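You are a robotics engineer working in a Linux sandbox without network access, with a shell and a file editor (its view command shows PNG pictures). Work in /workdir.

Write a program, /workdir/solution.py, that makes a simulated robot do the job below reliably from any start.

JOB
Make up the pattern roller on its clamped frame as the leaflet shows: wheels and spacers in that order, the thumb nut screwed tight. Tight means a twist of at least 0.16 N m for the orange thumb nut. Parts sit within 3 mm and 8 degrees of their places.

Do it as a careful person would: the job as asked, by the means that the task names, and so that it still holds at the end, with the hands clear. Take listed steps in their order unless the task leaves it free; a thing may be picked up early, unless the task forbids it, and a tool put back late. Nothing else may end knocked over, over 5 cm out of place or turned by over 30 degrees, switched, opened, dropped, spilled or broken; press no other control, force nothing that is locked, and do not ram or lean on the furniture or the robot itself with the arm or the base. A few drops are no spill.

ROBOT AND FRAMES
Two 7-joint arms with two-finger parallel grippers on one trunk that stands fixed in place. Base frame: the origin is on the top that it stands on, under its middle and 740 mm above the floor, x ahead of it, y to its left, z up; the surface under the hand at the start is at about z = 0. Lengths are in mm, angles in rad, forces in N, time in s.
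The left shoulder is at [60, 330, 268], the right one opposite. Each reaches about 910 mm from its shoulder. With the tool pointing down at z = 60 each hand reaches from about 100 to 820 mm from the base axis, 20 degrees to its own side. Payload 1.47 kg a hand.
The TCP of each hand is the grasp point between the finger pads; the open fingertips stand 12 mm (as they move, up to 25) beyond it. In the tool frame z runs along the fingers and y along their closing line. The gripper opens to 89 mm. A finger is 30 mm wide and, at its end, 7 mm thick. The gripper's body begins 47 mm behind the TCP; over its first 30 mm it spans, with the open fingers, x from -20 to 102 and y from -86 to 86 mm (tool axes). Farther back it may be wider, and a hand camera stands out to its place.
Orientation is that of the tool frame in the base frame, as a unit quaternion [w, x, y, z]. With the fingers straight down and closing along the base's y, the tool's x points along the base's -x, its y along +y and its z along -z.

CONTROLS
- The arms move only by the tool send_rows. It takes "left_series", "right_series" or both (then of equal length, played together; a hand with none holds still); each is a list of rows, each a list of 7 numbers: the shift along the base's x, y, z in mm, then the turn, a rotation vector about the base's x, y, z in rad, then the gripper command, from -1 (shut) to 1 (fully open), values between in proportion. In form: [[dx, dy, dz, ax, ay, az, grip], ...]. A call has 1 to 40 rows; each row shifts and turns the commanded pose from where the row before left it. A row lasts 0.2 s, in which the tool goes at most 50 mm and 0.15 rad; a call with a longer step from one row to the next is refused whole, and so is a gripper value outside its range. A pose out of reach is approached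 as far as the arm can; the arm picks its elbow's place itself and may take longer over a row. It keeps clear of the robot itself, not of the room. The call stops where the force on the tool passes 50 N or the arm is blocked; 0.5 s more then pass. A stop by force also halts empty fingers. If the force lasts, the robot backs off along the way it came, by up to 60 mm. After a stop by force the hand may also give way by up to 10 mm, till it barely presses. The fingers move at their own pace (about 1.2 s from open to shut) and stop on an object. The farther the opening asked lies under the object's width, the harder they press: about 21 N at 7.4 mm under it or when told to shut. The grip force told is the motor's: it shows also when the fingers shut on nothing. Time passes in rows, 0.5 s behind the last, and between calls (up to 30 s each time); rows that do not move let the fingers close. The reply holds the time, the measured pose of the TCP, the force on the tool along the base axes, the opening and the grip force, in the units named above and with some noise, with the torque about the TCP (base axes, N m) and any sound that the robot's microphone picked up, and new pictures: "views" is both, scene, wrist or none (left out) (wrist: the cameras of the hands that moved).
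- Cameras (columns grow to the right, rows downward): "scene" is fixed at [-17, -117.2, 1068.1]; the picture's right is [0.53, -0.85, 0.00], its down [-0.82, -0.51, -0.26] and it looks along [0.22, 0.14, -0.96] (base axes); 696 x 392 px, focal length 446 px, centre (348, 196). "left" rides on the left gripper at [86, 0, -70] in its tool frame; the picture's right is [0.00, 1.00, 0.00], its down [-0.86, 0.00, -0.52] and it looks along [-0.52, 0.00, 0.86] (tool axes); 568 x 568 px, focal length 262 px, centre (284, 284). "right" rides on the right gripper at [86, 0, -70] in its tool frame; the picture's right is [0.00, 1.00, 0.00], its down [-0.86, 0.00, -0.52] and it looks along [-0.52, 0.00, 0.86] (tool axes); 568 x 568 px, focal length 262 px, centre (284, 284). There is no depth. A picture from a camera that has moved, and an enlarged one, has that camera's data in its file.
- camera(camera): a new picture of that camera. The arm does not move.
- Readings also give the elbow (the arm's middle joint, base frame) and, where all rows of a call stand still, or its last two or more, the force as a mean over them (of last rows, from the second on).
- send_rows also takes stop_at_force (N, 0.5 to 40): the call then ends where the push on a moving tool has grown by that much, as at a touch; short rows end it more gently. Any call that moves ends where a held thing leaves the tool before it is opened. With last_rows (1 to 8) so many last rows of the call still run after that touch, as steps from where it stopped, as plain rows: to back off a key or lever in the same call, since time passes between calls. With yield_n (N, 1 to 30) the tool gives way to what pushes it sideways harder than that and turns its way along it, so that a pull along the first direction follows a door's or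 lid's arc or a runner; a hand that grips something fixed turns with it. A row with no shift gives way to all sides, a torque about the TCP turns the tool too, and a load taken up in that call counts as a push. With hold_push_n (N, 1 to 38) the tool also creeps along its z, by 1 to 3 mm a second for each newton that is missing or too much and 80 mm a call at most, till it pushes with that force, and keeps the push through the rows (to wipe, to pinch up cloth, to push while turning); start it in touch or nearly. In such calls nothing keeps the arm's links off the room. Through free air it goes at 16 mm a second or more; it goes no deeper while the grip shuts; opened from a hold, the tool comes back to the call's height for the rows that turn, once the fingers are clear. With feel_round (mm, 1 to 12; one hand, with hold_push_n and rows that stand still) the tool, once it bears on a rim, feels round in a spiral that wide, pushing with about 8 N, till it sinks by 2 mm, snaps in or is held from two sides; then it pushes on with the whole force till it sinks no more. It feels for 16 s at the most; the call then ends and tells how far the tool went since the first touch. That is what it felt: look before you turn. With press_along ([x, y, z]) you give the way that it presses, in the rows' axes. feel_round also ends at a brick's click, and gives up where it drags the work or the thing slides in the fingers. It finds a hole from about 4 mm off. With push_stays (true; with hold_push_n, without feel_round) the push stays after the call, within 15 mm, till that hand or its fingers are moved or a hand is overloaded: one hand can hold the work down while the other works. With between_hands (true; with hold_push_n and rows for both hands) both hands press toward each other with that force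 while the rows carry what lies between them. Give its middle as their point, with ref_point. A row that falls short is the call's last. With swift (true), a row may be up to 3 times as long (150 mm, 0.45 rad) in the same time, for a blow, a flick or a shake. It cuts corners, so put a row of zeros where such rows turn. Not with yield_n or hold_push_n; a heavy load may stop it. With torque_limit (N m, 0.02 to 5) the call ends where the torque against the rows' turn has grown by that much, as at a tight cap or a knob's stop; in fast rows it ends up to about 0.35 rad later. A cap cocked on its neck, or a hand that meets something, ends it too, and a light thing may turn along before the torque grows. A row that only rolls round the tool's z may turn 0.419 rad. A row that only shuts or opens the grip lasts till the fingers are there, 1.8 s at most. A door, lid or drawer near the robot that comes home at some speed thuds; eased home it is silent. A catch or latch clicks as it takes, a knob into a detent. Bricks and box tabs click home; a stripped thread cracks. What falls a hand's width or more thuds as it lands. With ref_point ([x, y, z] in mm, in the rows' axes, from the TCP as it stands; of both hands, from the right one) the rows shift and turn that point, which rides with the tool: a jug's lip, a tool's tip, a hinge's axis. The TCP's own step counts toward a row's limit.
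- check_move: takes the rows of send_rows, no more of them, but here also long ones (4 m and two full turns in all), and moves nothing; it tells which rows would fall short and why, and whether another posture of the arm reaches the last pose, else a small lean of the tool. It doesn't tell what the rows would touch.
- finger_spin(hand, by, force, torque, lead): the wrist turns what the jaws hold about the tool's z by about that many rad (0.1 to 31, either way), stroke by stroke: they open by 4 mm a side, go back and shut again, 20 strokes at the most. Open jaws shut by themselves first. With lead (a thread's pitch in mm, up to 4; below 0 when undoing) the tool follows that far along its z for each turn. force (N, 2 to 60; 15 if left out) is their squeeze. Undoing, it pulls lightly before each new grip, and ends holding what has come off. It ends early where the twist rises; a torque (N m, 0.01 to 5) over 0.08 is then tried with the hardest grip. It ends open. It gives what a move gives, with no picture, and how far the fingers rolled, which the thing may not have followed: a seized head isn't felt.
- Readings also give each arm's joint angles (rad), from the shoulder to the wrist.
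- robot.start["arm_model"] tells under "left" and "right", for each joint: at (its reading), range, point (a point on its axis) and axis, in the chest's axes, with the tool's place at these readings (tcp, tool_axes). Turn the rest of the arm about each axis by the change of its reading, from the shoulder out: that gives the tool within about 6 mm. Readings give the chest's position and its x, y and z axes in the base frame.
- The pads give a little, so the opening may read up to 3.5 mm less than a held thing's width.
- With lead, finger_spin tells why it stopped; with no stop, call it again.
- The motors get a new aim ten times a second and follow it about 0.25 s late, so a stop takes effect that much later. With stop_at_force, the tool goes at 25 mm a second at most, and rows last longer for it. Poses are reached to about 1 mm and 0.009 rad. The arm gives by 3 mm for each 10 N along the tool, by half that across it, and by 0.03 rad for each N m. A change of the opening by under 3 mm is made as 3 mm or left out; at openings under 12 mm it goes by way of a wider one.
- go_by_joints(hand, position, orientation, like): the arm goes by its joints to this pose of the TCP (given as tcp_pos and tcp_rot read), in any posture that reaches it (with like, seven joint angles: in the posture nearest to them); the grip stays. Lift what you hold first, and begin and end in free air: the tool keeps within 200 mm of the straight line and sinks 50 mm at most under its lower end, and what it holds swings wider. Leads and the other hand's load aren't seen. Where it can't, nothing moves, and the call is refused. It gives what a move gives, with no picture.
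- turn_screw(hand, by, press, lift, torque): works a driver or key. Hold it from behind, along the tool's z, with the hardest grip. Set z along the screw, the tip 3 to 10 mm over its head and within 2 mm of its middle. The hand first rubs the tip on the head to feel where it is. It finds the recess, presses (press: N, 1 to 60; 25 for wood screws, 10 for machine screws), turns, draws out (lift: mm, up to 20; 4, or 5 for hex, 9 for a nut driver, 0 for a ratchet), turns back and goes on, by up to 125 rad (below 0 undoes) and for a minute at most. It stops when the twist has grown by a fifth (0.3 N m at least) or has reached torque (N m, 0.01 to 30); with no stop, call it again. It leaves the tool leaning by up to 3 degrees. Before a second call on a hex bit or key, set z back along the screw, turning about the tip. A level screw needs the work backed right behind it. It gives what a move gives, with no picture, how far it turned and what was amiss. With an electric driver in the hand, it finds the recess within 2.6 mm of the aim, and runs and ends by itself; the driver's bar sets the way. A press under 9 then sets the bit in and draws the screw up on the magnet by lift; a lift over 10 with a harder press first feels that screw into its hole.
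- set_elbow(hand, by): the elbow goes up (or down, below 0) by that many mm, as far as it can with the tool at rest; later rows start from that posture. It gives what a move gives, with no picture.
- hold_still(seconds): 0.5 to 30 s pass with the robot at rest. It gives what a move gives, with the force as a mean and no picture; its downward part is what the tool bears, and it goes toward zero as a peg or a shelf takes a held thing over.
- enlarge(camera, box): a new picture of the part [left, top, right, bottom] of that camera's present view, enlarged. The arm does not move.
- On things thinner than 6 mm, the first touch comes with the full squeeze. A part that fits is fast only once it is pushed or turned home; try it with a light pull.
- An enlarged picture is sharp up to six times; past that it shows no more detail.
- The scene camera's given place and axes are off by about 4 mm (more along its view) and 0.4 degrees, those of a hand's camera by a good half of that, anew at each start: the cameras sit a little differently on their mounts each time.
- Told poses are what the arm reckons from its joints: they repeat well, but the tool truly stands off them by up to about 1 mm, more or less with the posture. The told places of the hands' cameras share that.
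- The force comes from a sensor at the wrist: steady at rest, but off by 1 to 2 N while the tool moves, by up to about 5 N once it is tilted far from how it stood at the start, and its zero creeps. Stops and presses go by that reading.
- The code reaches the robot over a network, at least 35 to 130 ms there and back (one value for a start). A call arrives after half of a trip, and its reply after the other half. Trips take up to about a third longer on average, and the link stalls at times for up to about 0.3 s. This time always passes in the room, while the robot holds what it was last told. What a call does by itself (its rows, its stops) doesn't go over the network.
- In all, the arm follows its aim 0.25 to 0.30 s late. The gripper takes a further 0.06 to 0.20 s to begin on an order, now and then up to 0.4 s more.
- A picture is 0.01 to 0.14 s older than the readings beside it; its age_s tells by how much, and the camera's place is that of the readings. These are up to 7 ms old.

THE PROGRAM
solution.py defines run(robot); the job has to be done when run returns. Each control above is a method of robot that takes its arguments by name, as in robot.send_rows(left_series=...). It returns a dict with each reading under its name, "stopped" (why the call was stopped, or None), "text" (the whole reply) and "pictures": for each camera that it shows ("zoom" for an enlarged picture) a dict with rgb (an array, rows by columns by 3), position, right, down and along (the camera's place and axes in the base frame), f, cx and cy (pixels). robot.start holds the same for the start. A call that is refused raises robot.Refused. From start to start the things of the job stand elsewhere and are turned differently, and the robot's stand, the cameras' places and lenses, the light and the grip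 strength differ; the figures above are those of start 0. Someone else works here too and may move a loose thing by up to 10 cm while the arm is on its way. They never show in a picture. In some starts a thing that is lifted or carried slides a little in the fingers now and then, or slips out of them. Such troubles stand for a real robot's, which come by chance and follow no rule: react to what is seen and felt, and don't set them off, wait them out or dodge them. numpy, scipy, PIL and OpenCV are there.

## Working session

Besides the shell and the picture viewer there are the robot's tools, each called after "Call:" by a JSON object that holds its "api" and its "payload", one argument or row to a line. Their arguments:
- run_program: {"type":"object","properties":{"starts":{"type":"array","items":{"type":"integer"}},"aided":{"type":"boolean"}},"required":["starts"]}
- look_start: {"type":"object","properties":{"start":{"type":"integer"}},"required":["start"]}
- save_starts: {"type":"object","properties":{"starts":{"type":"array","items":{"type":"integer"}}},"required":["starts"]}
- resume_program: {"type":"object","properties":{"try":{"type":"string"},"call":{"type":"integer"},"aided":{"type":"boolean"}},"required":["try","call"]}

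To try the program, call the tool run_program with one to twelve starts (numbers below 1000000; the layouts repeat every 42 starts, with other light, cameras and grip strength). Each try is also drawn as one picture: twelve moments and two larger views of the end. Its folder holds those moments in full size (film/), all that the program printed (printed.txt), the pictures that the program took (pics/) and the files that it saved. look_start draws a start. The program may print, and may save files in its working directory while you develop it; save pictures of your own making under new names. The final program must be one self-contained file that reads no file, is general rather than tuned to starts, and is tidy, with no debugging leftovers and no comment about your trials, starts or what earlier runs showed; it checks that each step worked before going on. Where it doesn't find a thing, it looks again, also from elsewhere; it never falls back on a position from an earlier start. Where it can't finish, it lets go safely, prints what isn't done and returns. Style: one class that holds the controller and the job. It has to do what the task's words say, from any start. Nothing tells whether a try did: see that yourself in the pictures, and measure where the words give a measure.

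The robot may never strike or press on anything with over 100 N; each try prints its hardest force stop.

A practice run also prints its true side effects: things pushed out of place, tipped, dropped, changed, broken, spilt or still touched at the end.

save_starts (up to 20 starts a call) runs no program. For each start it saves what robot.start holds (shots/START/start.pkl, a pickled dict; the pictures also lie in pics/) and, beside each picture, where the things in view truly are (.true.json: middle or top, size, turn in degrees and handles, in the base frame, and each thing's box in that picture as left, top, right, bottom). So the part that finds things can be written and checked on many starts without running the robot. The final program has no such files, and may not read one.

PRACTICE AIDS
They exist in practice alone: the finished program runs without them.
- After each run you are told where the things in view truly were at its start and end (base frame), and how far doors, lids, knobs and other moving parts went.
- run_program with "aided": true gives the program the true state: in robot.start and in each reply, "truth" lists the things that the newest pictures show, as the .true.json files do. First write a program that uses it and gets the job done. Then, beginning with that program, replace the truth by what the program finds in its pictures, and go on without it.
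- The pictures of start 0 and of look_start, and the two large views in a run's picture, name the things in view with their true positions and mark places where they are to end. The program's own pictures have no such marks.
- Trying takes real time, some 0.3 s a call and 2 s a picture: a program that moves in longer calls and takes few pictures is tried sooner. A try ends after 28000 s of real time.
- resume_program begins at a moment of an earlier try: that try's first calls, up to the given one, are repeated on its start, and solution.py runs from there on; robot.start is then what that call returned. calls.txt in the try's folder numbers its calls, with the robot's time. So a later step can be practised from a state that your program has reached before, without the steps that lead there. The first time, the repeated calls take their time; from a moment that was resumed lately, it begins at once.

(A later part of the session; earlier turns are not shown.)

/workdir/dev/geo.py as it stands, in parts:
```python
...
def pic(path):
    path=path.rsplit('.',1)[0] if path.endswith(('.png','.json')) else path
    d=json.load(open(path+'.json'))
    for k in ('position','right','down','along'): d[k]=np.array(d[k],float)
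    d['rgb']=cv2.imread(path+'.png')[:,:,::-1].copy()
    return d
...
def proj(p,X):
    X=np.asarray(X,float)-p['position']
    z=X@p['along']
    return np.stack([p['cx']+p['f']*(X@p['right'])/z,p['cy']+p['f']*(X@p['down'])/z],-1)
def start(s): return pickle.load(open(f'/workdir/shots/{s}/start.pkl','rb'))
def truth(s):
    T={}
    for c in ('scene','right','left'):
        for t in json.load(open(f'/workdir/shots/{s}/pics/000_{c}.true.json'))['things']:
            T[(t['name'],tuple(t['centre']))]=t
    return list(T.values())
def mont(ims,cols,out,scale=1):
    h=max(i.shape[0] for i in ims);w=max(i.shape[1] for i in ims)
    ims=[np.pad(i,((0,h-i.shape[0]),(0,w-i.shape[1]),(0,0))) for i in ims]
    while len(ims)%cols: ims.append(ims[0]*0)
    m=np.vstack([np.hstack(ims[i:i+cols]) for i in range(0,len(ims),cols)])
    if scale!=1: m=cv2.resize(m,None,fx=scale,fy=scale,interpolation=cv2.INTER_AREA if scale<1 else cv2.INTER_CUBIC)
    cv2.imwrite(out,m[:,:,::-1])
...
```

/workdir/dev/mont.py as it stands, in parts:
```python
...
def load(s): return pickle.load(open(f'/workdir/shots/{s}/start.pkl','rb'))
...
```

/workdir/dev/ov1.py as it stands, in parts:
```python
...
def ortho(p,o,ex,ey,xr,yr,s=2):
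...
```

View /workdir/view/a.png

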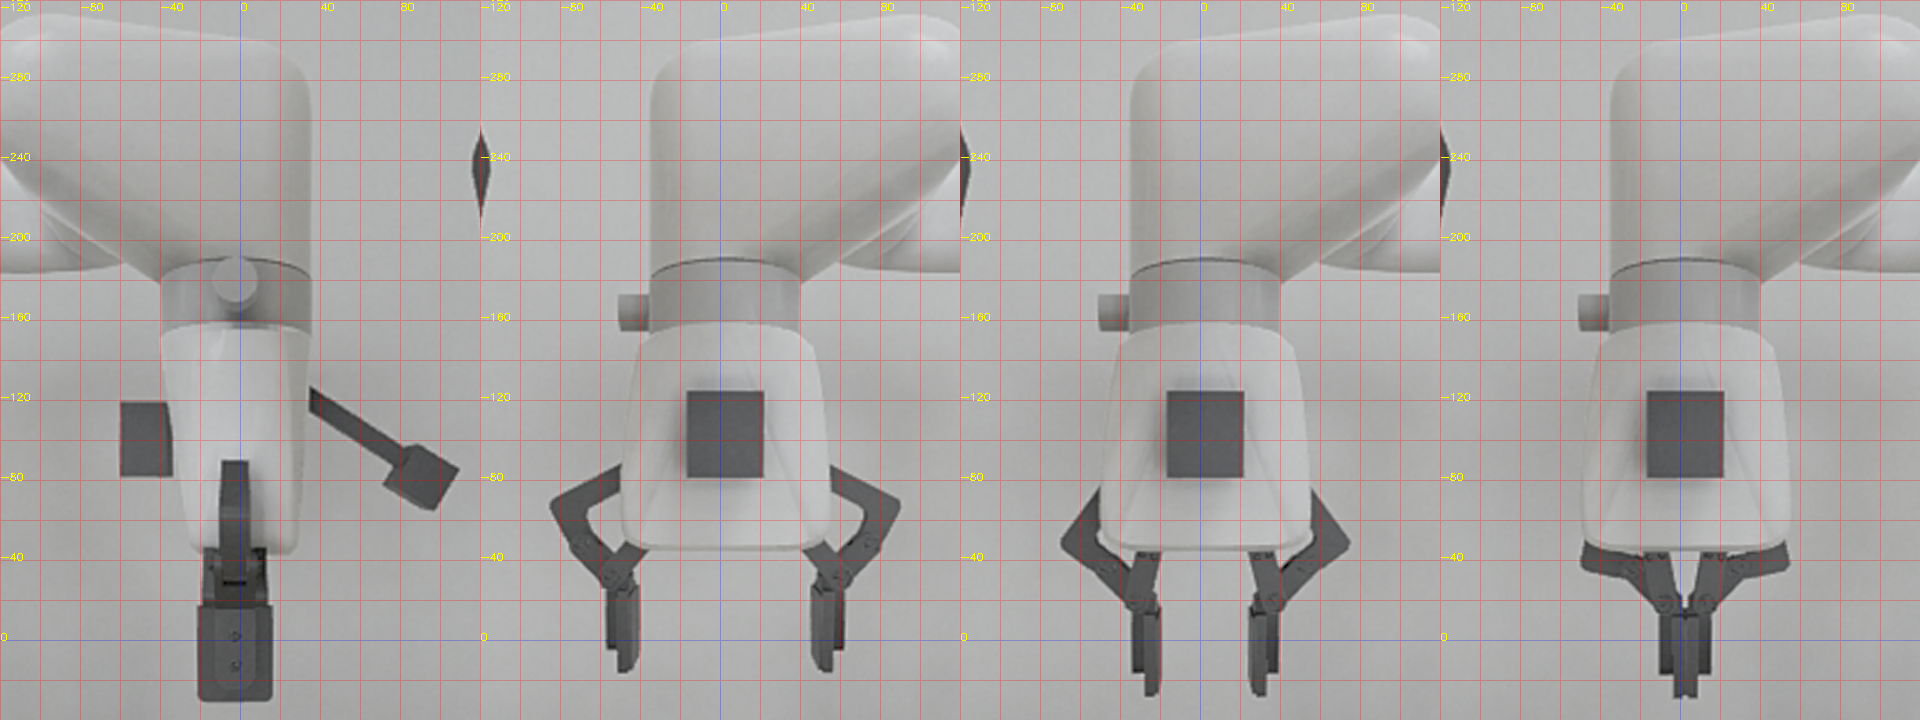

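View /workdir/view/b.png

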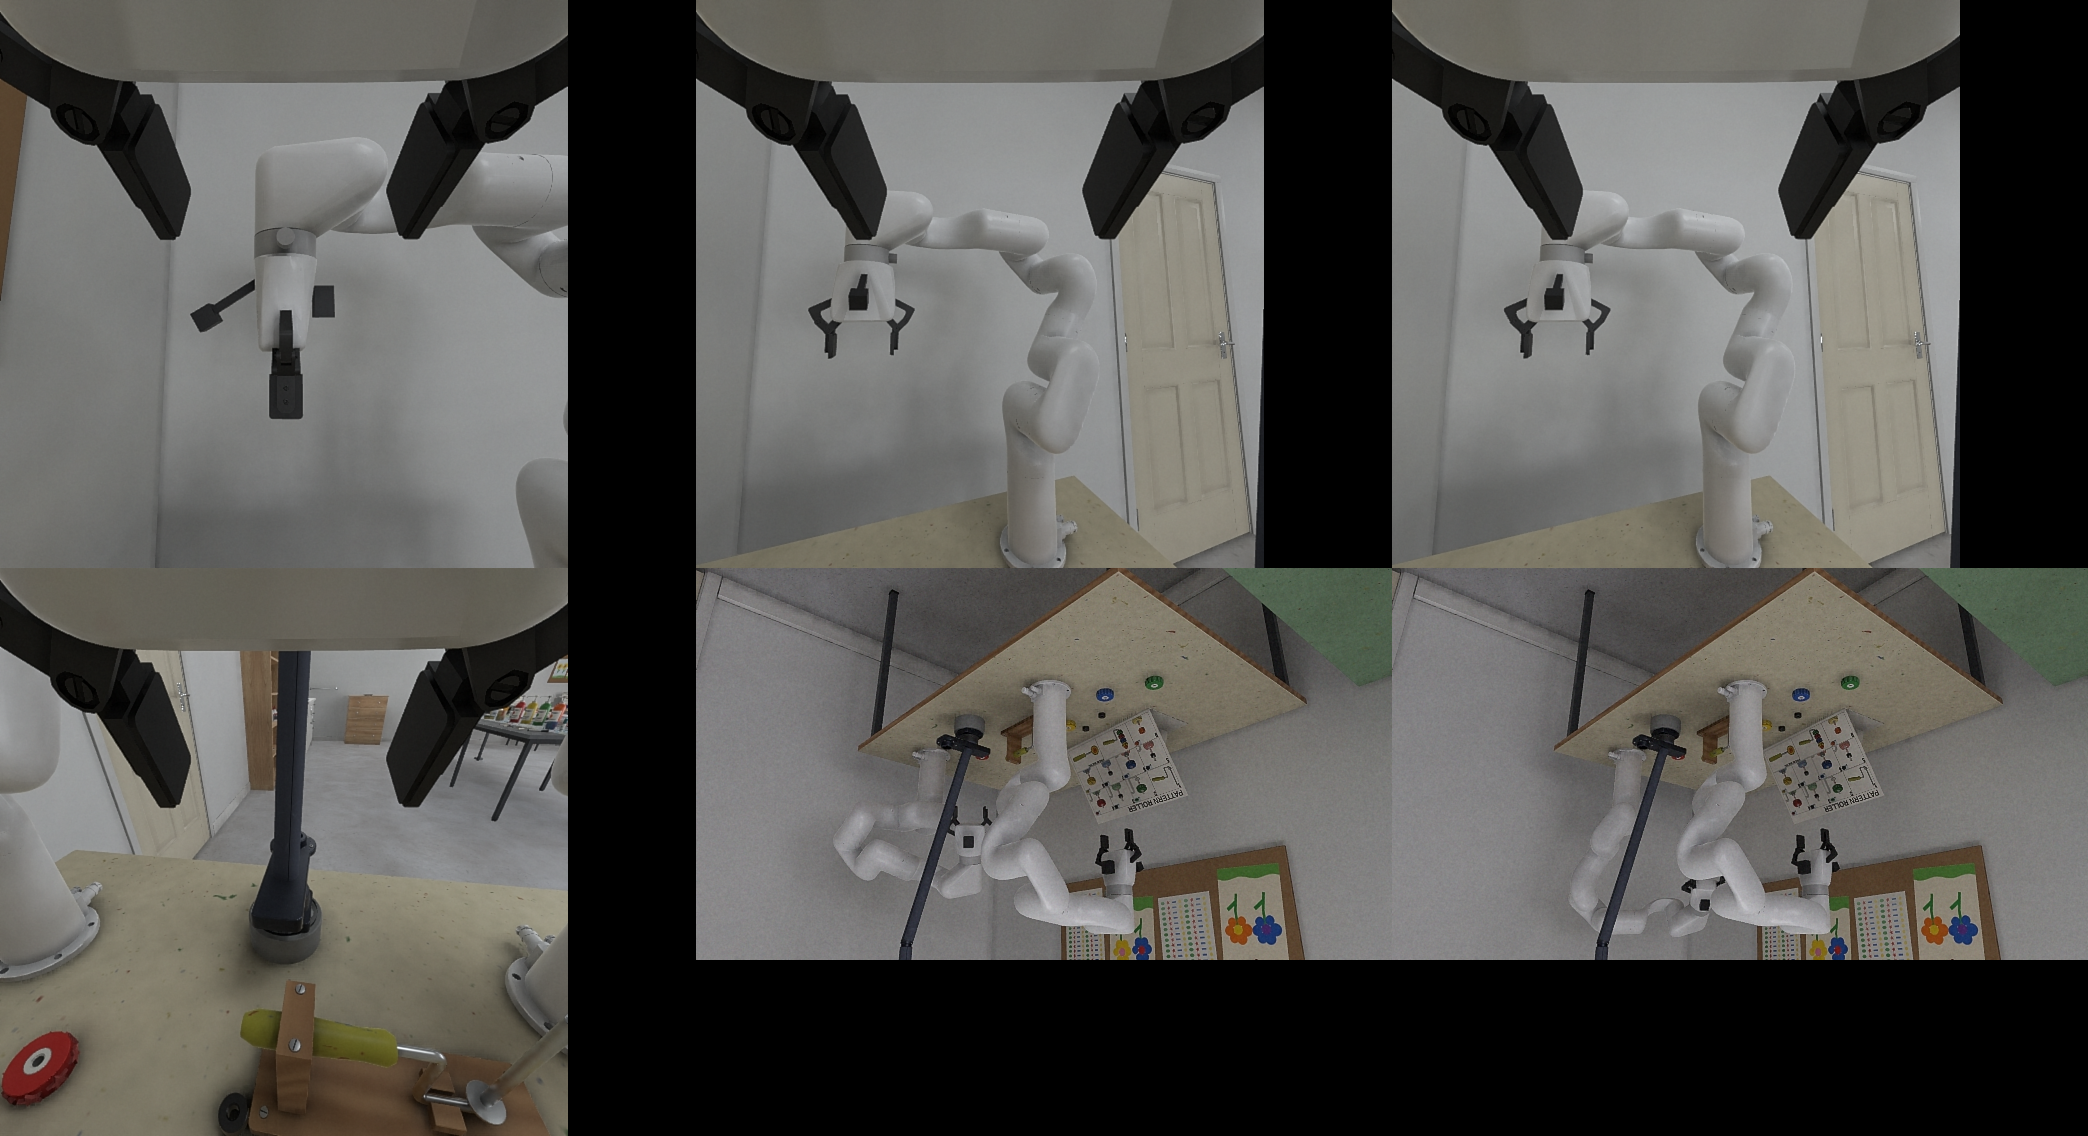

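```bash
cd /workdir/dev; cat > ov2.py <<'E'
from geo import *
from scipy.spatial.transform import Rotation as Rot
def Rz(a): return Rot.from_rotvec([0,0,a]).as_matrix()
def Ry(a): return Rot.from_rotvec([0,a,0]).as_matrix()
def fk(h,q):
    q=np.array(q)*([-1,1,-1,1,-1,1,-1] if h=='left' else 1)
    S=np.array([60,330 if h=='left' else -330,268.])
    R1=Rz(q[0]);R2=R1@Ry(q[1]);R3=R2@Rz(q[2]);E=S+R3@[52.5,0,293];R4=R3@Ry(q[3]);W=E+R4@[-77.5,0,342.5]
    R5=R4@Rz(q[4]);R6=R5@Ry(q[5])
    return [(S,np.eye(3)),(S,R1),(S,R2),(S,R3),(E,R4),(W,R5),(W,R6)]
CAPS=[(0,(0,0,-260),(0,0,-100),48),(0,(-50,0,-240),(-85,0,-240),22),
(1,(0,0,-100),(0,0,0),50),(1,(0,0,0),(0,30,0),48),
(2,(0,85,0),(0,85,130),46),(2,(0,70,140),(0,0,150),48),(2,(0,0,150),(0,0,195),47),
(3,(0,0,195),(52,0,293),48),(3,(52,15,293),(52,-35,293),46),
(4,(0,-80,0),(-77,-70,120),42),(4,(-77,-60,125),(-77,0,130),45),(4,(-77,0,130),(-77,0,180),44),
(5,(0,0,-165),(0,0,-105),43),(5,(0,-20,-110),(0,-55,-70),34),(5,(0,-55,-70),(0,-50,0),36),
(6,(0,-15,0),(0,25,0),43),(6,(0,20,0),(-76,0,-5),40),(6,(-76,0,-5),(-76,0,80),39),(6,(-25,10,15),(-60,0,50),38)]
MAST=[((0,0,10),(0,0,20),48),((-85,0,105),(40,0,105),32),((0,0,100),(-130,0,700),22)]
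def draw(p,r,hands=('left','right')):
    im=(255*(p['rgb']/255.)**0.8).astype(np.uint8).copy()
    segs=[(np.array(a,float),np.array(b,float),rr,7) for a,b,rr in MAST]
    for h in hands:
        F=fk(h,r[h+'_joint angles'])
        segs+=[(F[i][0]+F[i][1]@a,F[i][0]+F[i][1]@b,rr,i) for i,a,b,rr in CAPS]
    cols=[(255,0,0),(0,255,0),(0,0,255),(255,255,0),(255,0,255),(0,255,255),(255,128,0),(0,255,0)]
    for k in range(8):
      for side in (0,1):
        m=np.zeros(im.shape[:2],np.uint8)
        for a,b,rr,i in segs:
            if i!=k: continue
            if (segs.index is not None) and side==1: continue
            for t in np.linspace(0,1,25):
                c=a+t*(b-a);d=c-p['position'];n=np.linalg.norm(d)
                if d@p['along']<rr*1.5: continue
                e1=np.cross(d,[.3,.2,1]);e1/=np.linalg.norm(e1);e2=np.cross(d/n,e1)
                th=np.linspace(0,6.28,20)[:,None]
                uv=proj(p,c+rr*(np.cos(th)*e1+np.sin(th)*e2))
                if np.abs(uv).max()<5000: cv2.fillConvexPoly(m,uv.astype(np.int32),1)
        cs,_=cv2.findContours(m,cv2.RETR_LIST,cv2.CHAIN_APPROX_NONE);cv2.drawContours(im,cs,-1,cols[k],1)
    return im
if __name__=='__main__':
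    L=pickle.load(open('../runs/008_start37/snaps.pkl','rb'))
    ims=[draw(*L[7],('right',))[::-1,::-1],draw(*L[14],('left',))[::-1,::-1],draw(*L[12],('left',))[::-1,::-1]]
    ims2=[draw(start(s)['pictures']['scene'],start(s)) for s in (0,6,3,22,13,27)]
    mont(ims,3,'../view/a.png');mont(ims2,3,'../view/b.png')
    a=cv2.imread('../view/a.png');b=cv2.imread('../view/b.png');a=np.pad(a,((0,0),(0,b.shape[1]-a.shape[1]),(0,0)));cv2.imwrite('../view/a.png',np.vstack([a,b]))
E
python3 ov2.py
```

```text
(no output)
```

View /workdir/view/a.png

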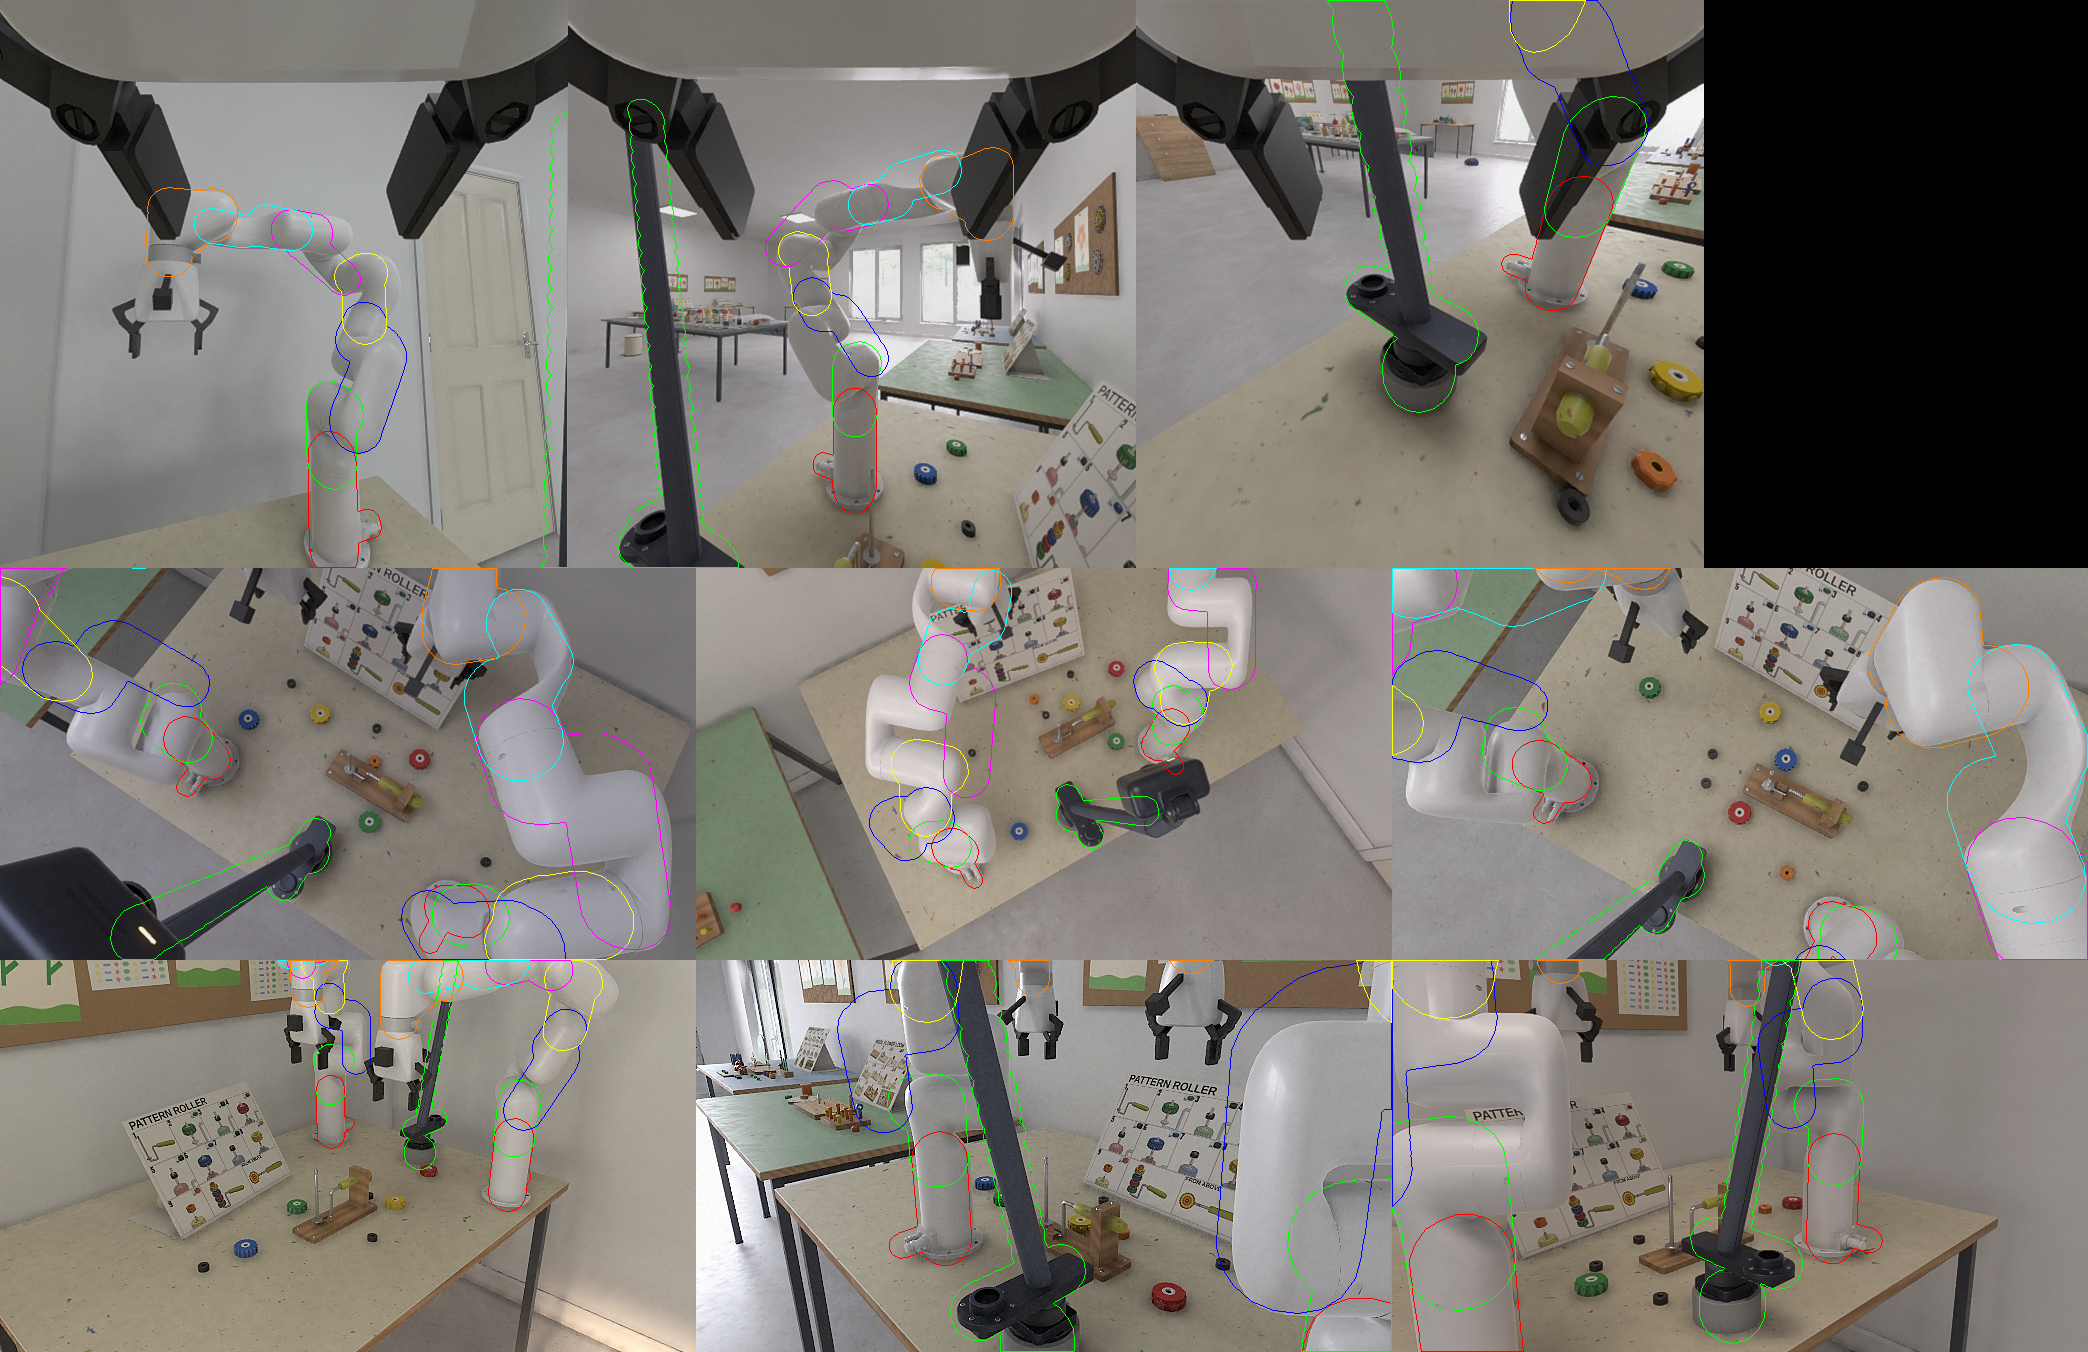

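```bash
cd /workdir/dev; cat > ov3.py <<'E'
from ov1 import *
d='../runs/006_start1/pics/'
A=np.array([315,222.7,0]);a=np.radians(-124)
ex=np.array([np.cos(a),np.sin(a),0]);ey=np.array([-np.sin(a),np.cos(a),0]);ez=np.array([0,0,1.])
p=pic(d+'003_left');p2=pic(d+'007_left');p3=pic(d+'010_left')
ims=[ortho(p,A+12*ez,ex,ey,(-60,220),(-60,60),3),ortho(p2,A+12*ez,ex,ey,(-60,220),(-60,60),3)]
# side view from start 9 like cameras
ims.append(ortho(p,A+116*ez,ex,ey,(-60,220),(-60,60),3))
ims.append(ortho(p2,A,ex,-ez,(-60,220),(-180,20),3)[150:])
mont(ims,2,'../view/a.png')
# leaflet: find plane
ims=[]
for s,c in ((1,'scene'),(5,'scene'),(30,'scene'),(4,'right')):
    st=start(s);t=[t for t in truth(s) if t['name']=='leaflet'][0]
    y=np.radians(t['yaw']);u=np.array([np.cos(y),np.sin(y),0]);n=np.array([-np.sin(y),np.cos(y),0])
    o=np.array([*t['centre'][:2],0])-n*96.5
    up=n*134+ez*265;up/=np.linalg.norm(up)
    ims.append(ortho(st['pictures'][c],o,u,-up,(-240,240),(-320,20),1))
mont(ims,4,'../view/b.png')
a=cv2.imread('../view/a.png');b=cv2.imread('../view/b.png');a=np.pad(a,((0,0),(0,b.shape[1]-a.shape[1]),(0,0)));cv2.imwrite('../view/a.png',np.vstack([a,b]))
E
python3 ov3.py
```

```text
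(no output)
```

View /workdir/view/a.png

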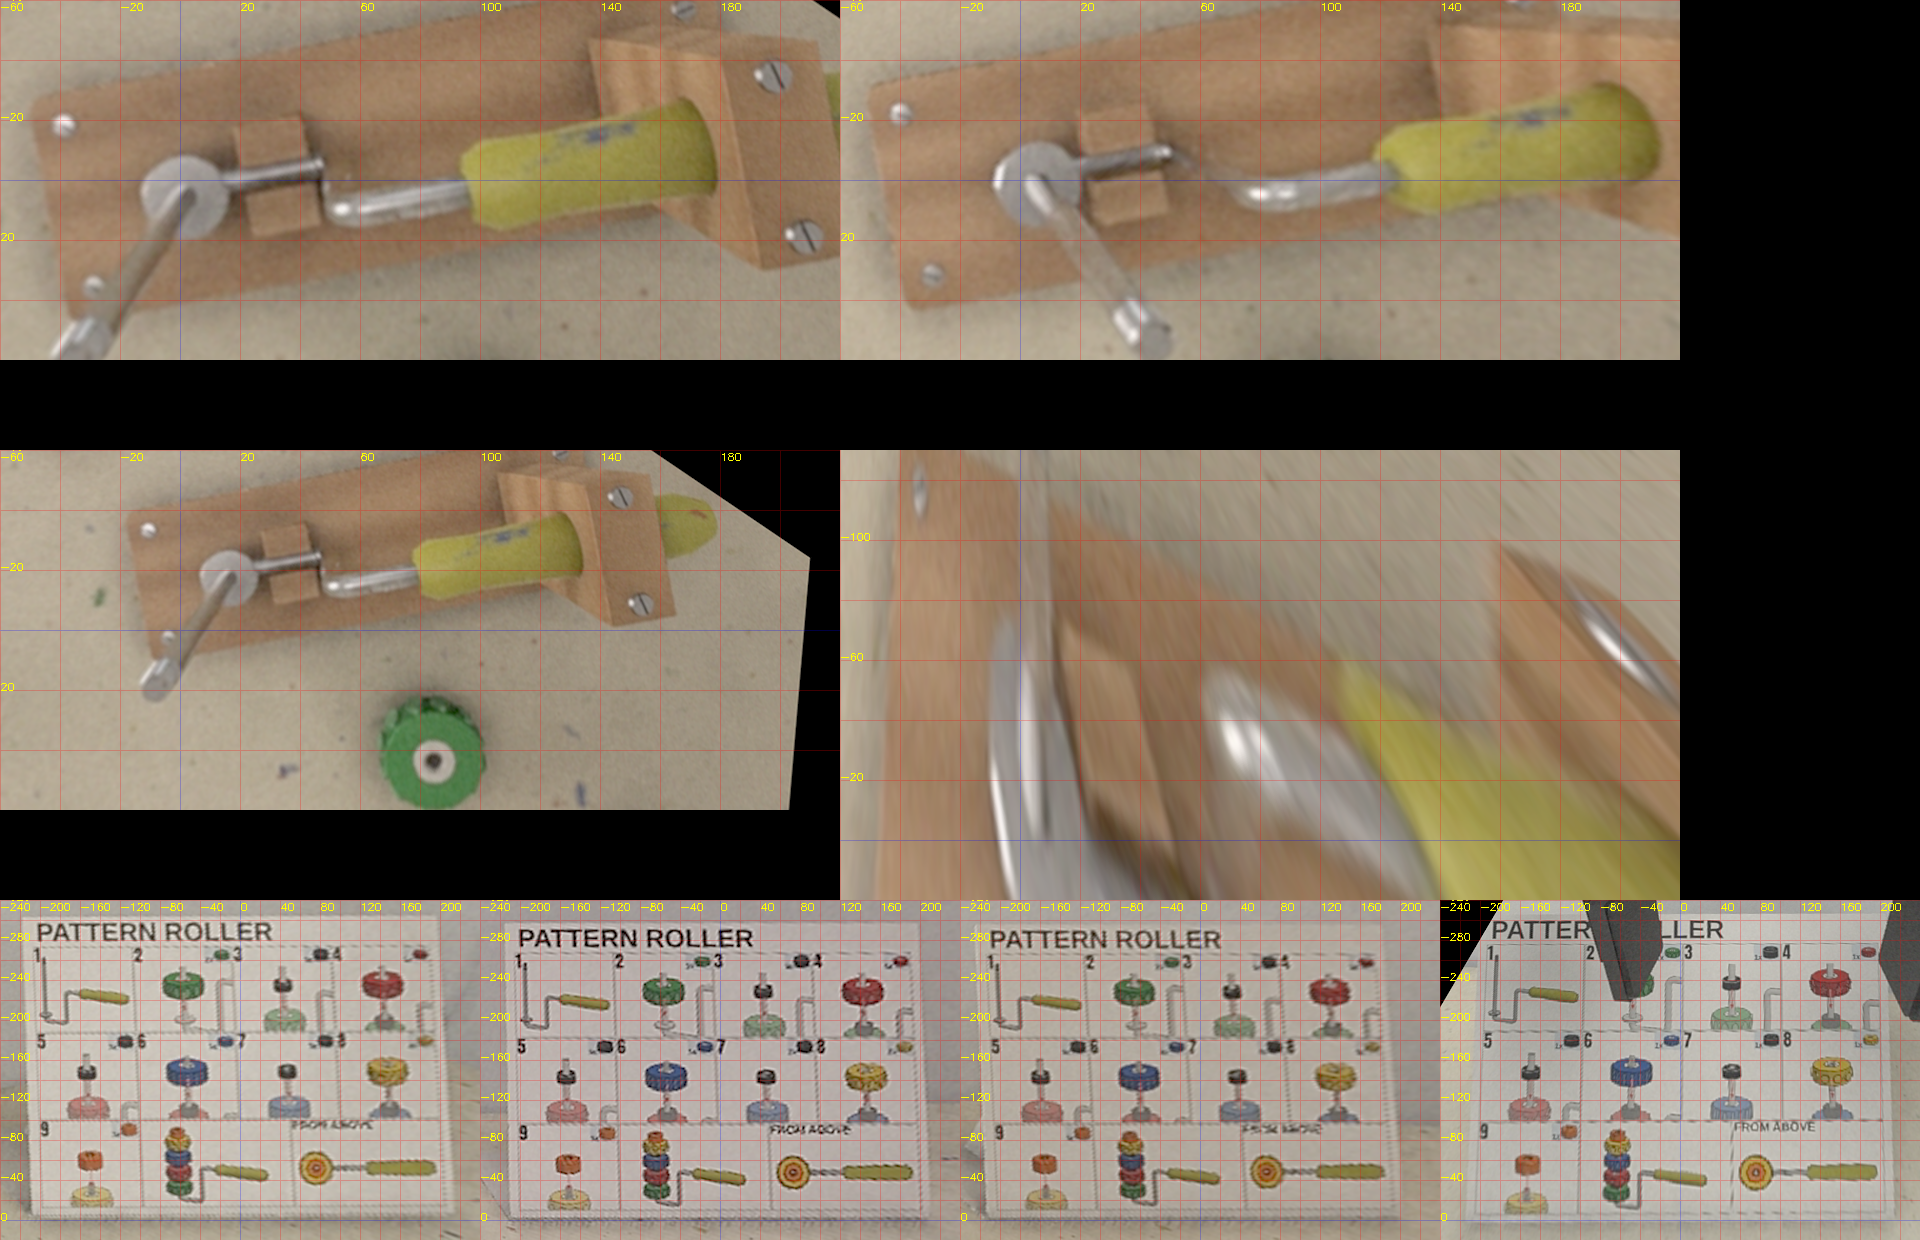

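```bash
cd /workdir/dev; cat > col.py <<'E'
from geo import *
import collections
D=collections.defaultdict(list)
def table_colour(p):
    xs,ys=np.meshgrid(np.arange(50,700,12),np.arange(-450,450,12))
    X=np.c_[xs.ravel(),ys.ravel(),0*xs.ravel()]
    uv=proj(p,X);h,w=p['rgb'].shape[:2]
    ok=((X-p['position'])@p['along']>50)&(uv[:,0]>0)&(uv[:,0]<w-1)&(uv[:,1]>0)&(uv[:,1]<h-1)
    c=cv2.blur(p['rgb'],(5,5))[uv[ok,1].astype(int),uv[ok,0].astype(int)].astype(float)+1
    c=c[c.mean(1)>45]
    y=np.log((c[:,0]+c[:,1])/2/c[:,2])
    return c,y
for s in sorted(int(x) for x in os.listdir('../shots')):
    st=start(s)
    for c in ('left','right','scene'):
        p=st['pictures'][c];im=cv2.blur(p['rgb'],(2,2)).astype(float);h,w=im.shape[:2]
        T=json.load(open(f'../shots/{s}/pics/000_{c}.true.json'))['things']
        def at(X):
            uv=proj(p,np.array(X));ok=(uv[:,0]>0)&(uv[:,0]<w-1)&(uv[:,1]>0)&(uv[:,1]<h-1)
            return np.median(im[uv[ok,1].astype(int),uv[ok,0].astype(int)],0) if ok.all() else None
        th=np.linspace(0,6.28,16);ring=np.c_[np.cos(th),np.sin(th),0*th]
        for t in T:
            if 'box' not in t or t['name']=='leaflet':continue
            r={52:17,24:7,31:10}[int(t['size'][0])]
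            a=at(np.array([*t['centre'][:2],t['size'][2]])+ring*r);b=at(np.array([*t['centre'][:2],0])+ring*(t['size'][0]/2+30))
            if a is None or b is None or c=='scene': continue
            D[t['name']].append(a/b); D['table'].append(b)
for k,v in D.items():
    v=np.array(v);l=np.log(v+1e-2)
    f=np.c_[l[:,0]-l[:,1],l[:,1]-l[:,2],v.max(1)]
    print(k,len(v),'rg,gb,max');print(np.percentile(f,[2,10,50,90,98],axis=0).T)
E
python3 col.py; python3 - <<'E'
import sys;sys.path.insert(0,'/workdir/dev')
from geo import *
for s,pts in ((3,{'wood':(260,105),'post':(238,115),'olive':(275,123),'paper':(300,380),'table':(120,200)}),(1,{'wood':(345,100),'olive':(350,50),'paper':(150,240),'table':(150,70)}),(7,{'wood':(345,150),'olive':(365,130),'paper':(215,300),'table':(100,150)}),(8,{'wood':(470,60),'paper':(200,290),'table':(300,60)})):
    im=cv2.blur(start(s)['pictures']['right']['rgb'],(3,3)).astype(float);t=im[pts['table'][1],pts['table'][0]]
    for k,(u,v) in pts.items():
        c=im[v,u]/t;l=np.log(c);print(s,k,im[v,u],np.array([l[0]-l[1],l[1]-l[2],c.max()]))
E
```

```text
black spacer 188 rg,gb,max
[[-0.08 -0.06 -0.03 -0.    0.03]
 [-0.18 -0.16 -0.12 -0.06 -0.01]
 [ 0.23  0.27  0.33  0.48  0.55]]
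table 465 rg,gb,max
[[ -0.04   0.03   0.07   0.12   0.14]
 [  0.08   0.11   0.16   0.22   0.24]
 [102.28 117.7  142.5  166.   181.36]]
red star wheel 50 rg,gb,max
[[ 1.11  1.14  1.19  1.22  1.24]
 [-0.1  -0.09 -0.07 -0.04 -0.03]
 [ 0.88  0.9   0.92  0.95  1.  ]]
blue stripe wheel 60 rg,gb,max
[[-0.65 -0.63 -0.58 -0.44 -0.04]
 [-0.82 -0.81 -0.78 -0.71 -0.14]
 [ 0.45  0.93  1.03  1.08  1.13]]
yellow dot wheel 63 rg,gb,max
[[0.11 0.12 0.13 0.15 0.15]
 [1.05 1.15 1.32 1.43 1.52]
 [1.02 1.07 1.11 1.17 1.2 ]]
orange thumb nut 56 rg,gb,max
[[0.37 0.46 0.56 0.62 0.65]
 [0.26 0.31 0.6  0.79 0.94]
 [0.96 1.01 1.08 1.2  1.25]]
green leaf wheel 48 rg,gb,max
[[-0.88 -0.84 -0.81 -0.73 -0.55]
 [ 0.45  0.52  0.56  0.59  0.6 ]
 [ 0.66  0.68  0.71  0.73  0.74]]
3 wood [118.  90.  68.] [0.22 0.13 0.83]
3 post [128.  94.  69.] [0.26 0.16 0.9 ]
3 olive [130. 123.  54.] [0.   0.67 0.92]
3 paper [172. 167. 163.] [-0.02 -0.13  1.41]
3 table [142. 135. 116.] [0. 0. 1.]
1 wood [96. 67. 43.] [0.26 0.23 0.68]
1 olive [107.  96.  32.] [0.01 0.88 0.76]
1 paper [179. 167. 150.] [-0.03 -0.11  1.46]
1 table [141. 128. 103.] [0. 0. 1.]
7 wood [89. 70. 49.] [0.26 0.19 0.73]
7 olive [106. 111.  45.] [-0.02  0.74  0.89]
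7 paper [148. 156. 148.] [-0.03 -0.11  1.4 ]
7 table [122. 125. 106.] [0. 0. 1.]
8 wood [63. 45. 31.] [0.26 0.16 0.58]
8 paper [121. 116. 106.] [-0.03 -0.12  1.29]
8 table [109. 101.  82.] [0. 0. 1.]
```

```bash
cd /workdir/dev; cat > ov4.py <<'E'
from geo import *
def top(p,z,s=4,x0=-1200,x1=1600,y0=-1400,y1=1400):
    xs=np.arange(x1,x0,-s);ys=np.arange(y1,y0,-s)
    X=np.stack(np.broadcast_arrays(xs[:,None],ys[None,:],z),-1).astype(float)
    uv=proj(p,X).astype(np.float32);uv[(X-p['position'])@p['along']<10]=-9
    im=cv2.remap(p['rgb'],uv[...,0]-.5,uv[...,1]-.5,cv2.INTER_LINEAR)
    P=lambda x,y:(int((y1-y)/s),int((x1-x)/s))
    for g in range(-1000,1500,500):
        cv2.line(im,P(g,y0),P(g,y1),(255,0,0),1);cv2.line(im,P(x0,g),P(x1,g),(255,0,0),1)
        cv2.putText(im,str(g),P(g,y1),0,.4,(255,255,0));cv2.putText(im,str(g),P(x1-60,g),0,.4,(255,255,0))
    for y in(330,-330,0):cv2.circle(im,P(60 if y else 0,y),int(60/s),(0,255,0),1)
    return im
ims=[]
for z in (0,-740):
    for s in (24,37,6):
        ims.append(top(start(s)['pictures']['scene'],z,5))
mont(ims,3,'../view/a.png')
E
python3 ov4.py
```

```text
(no output)
```

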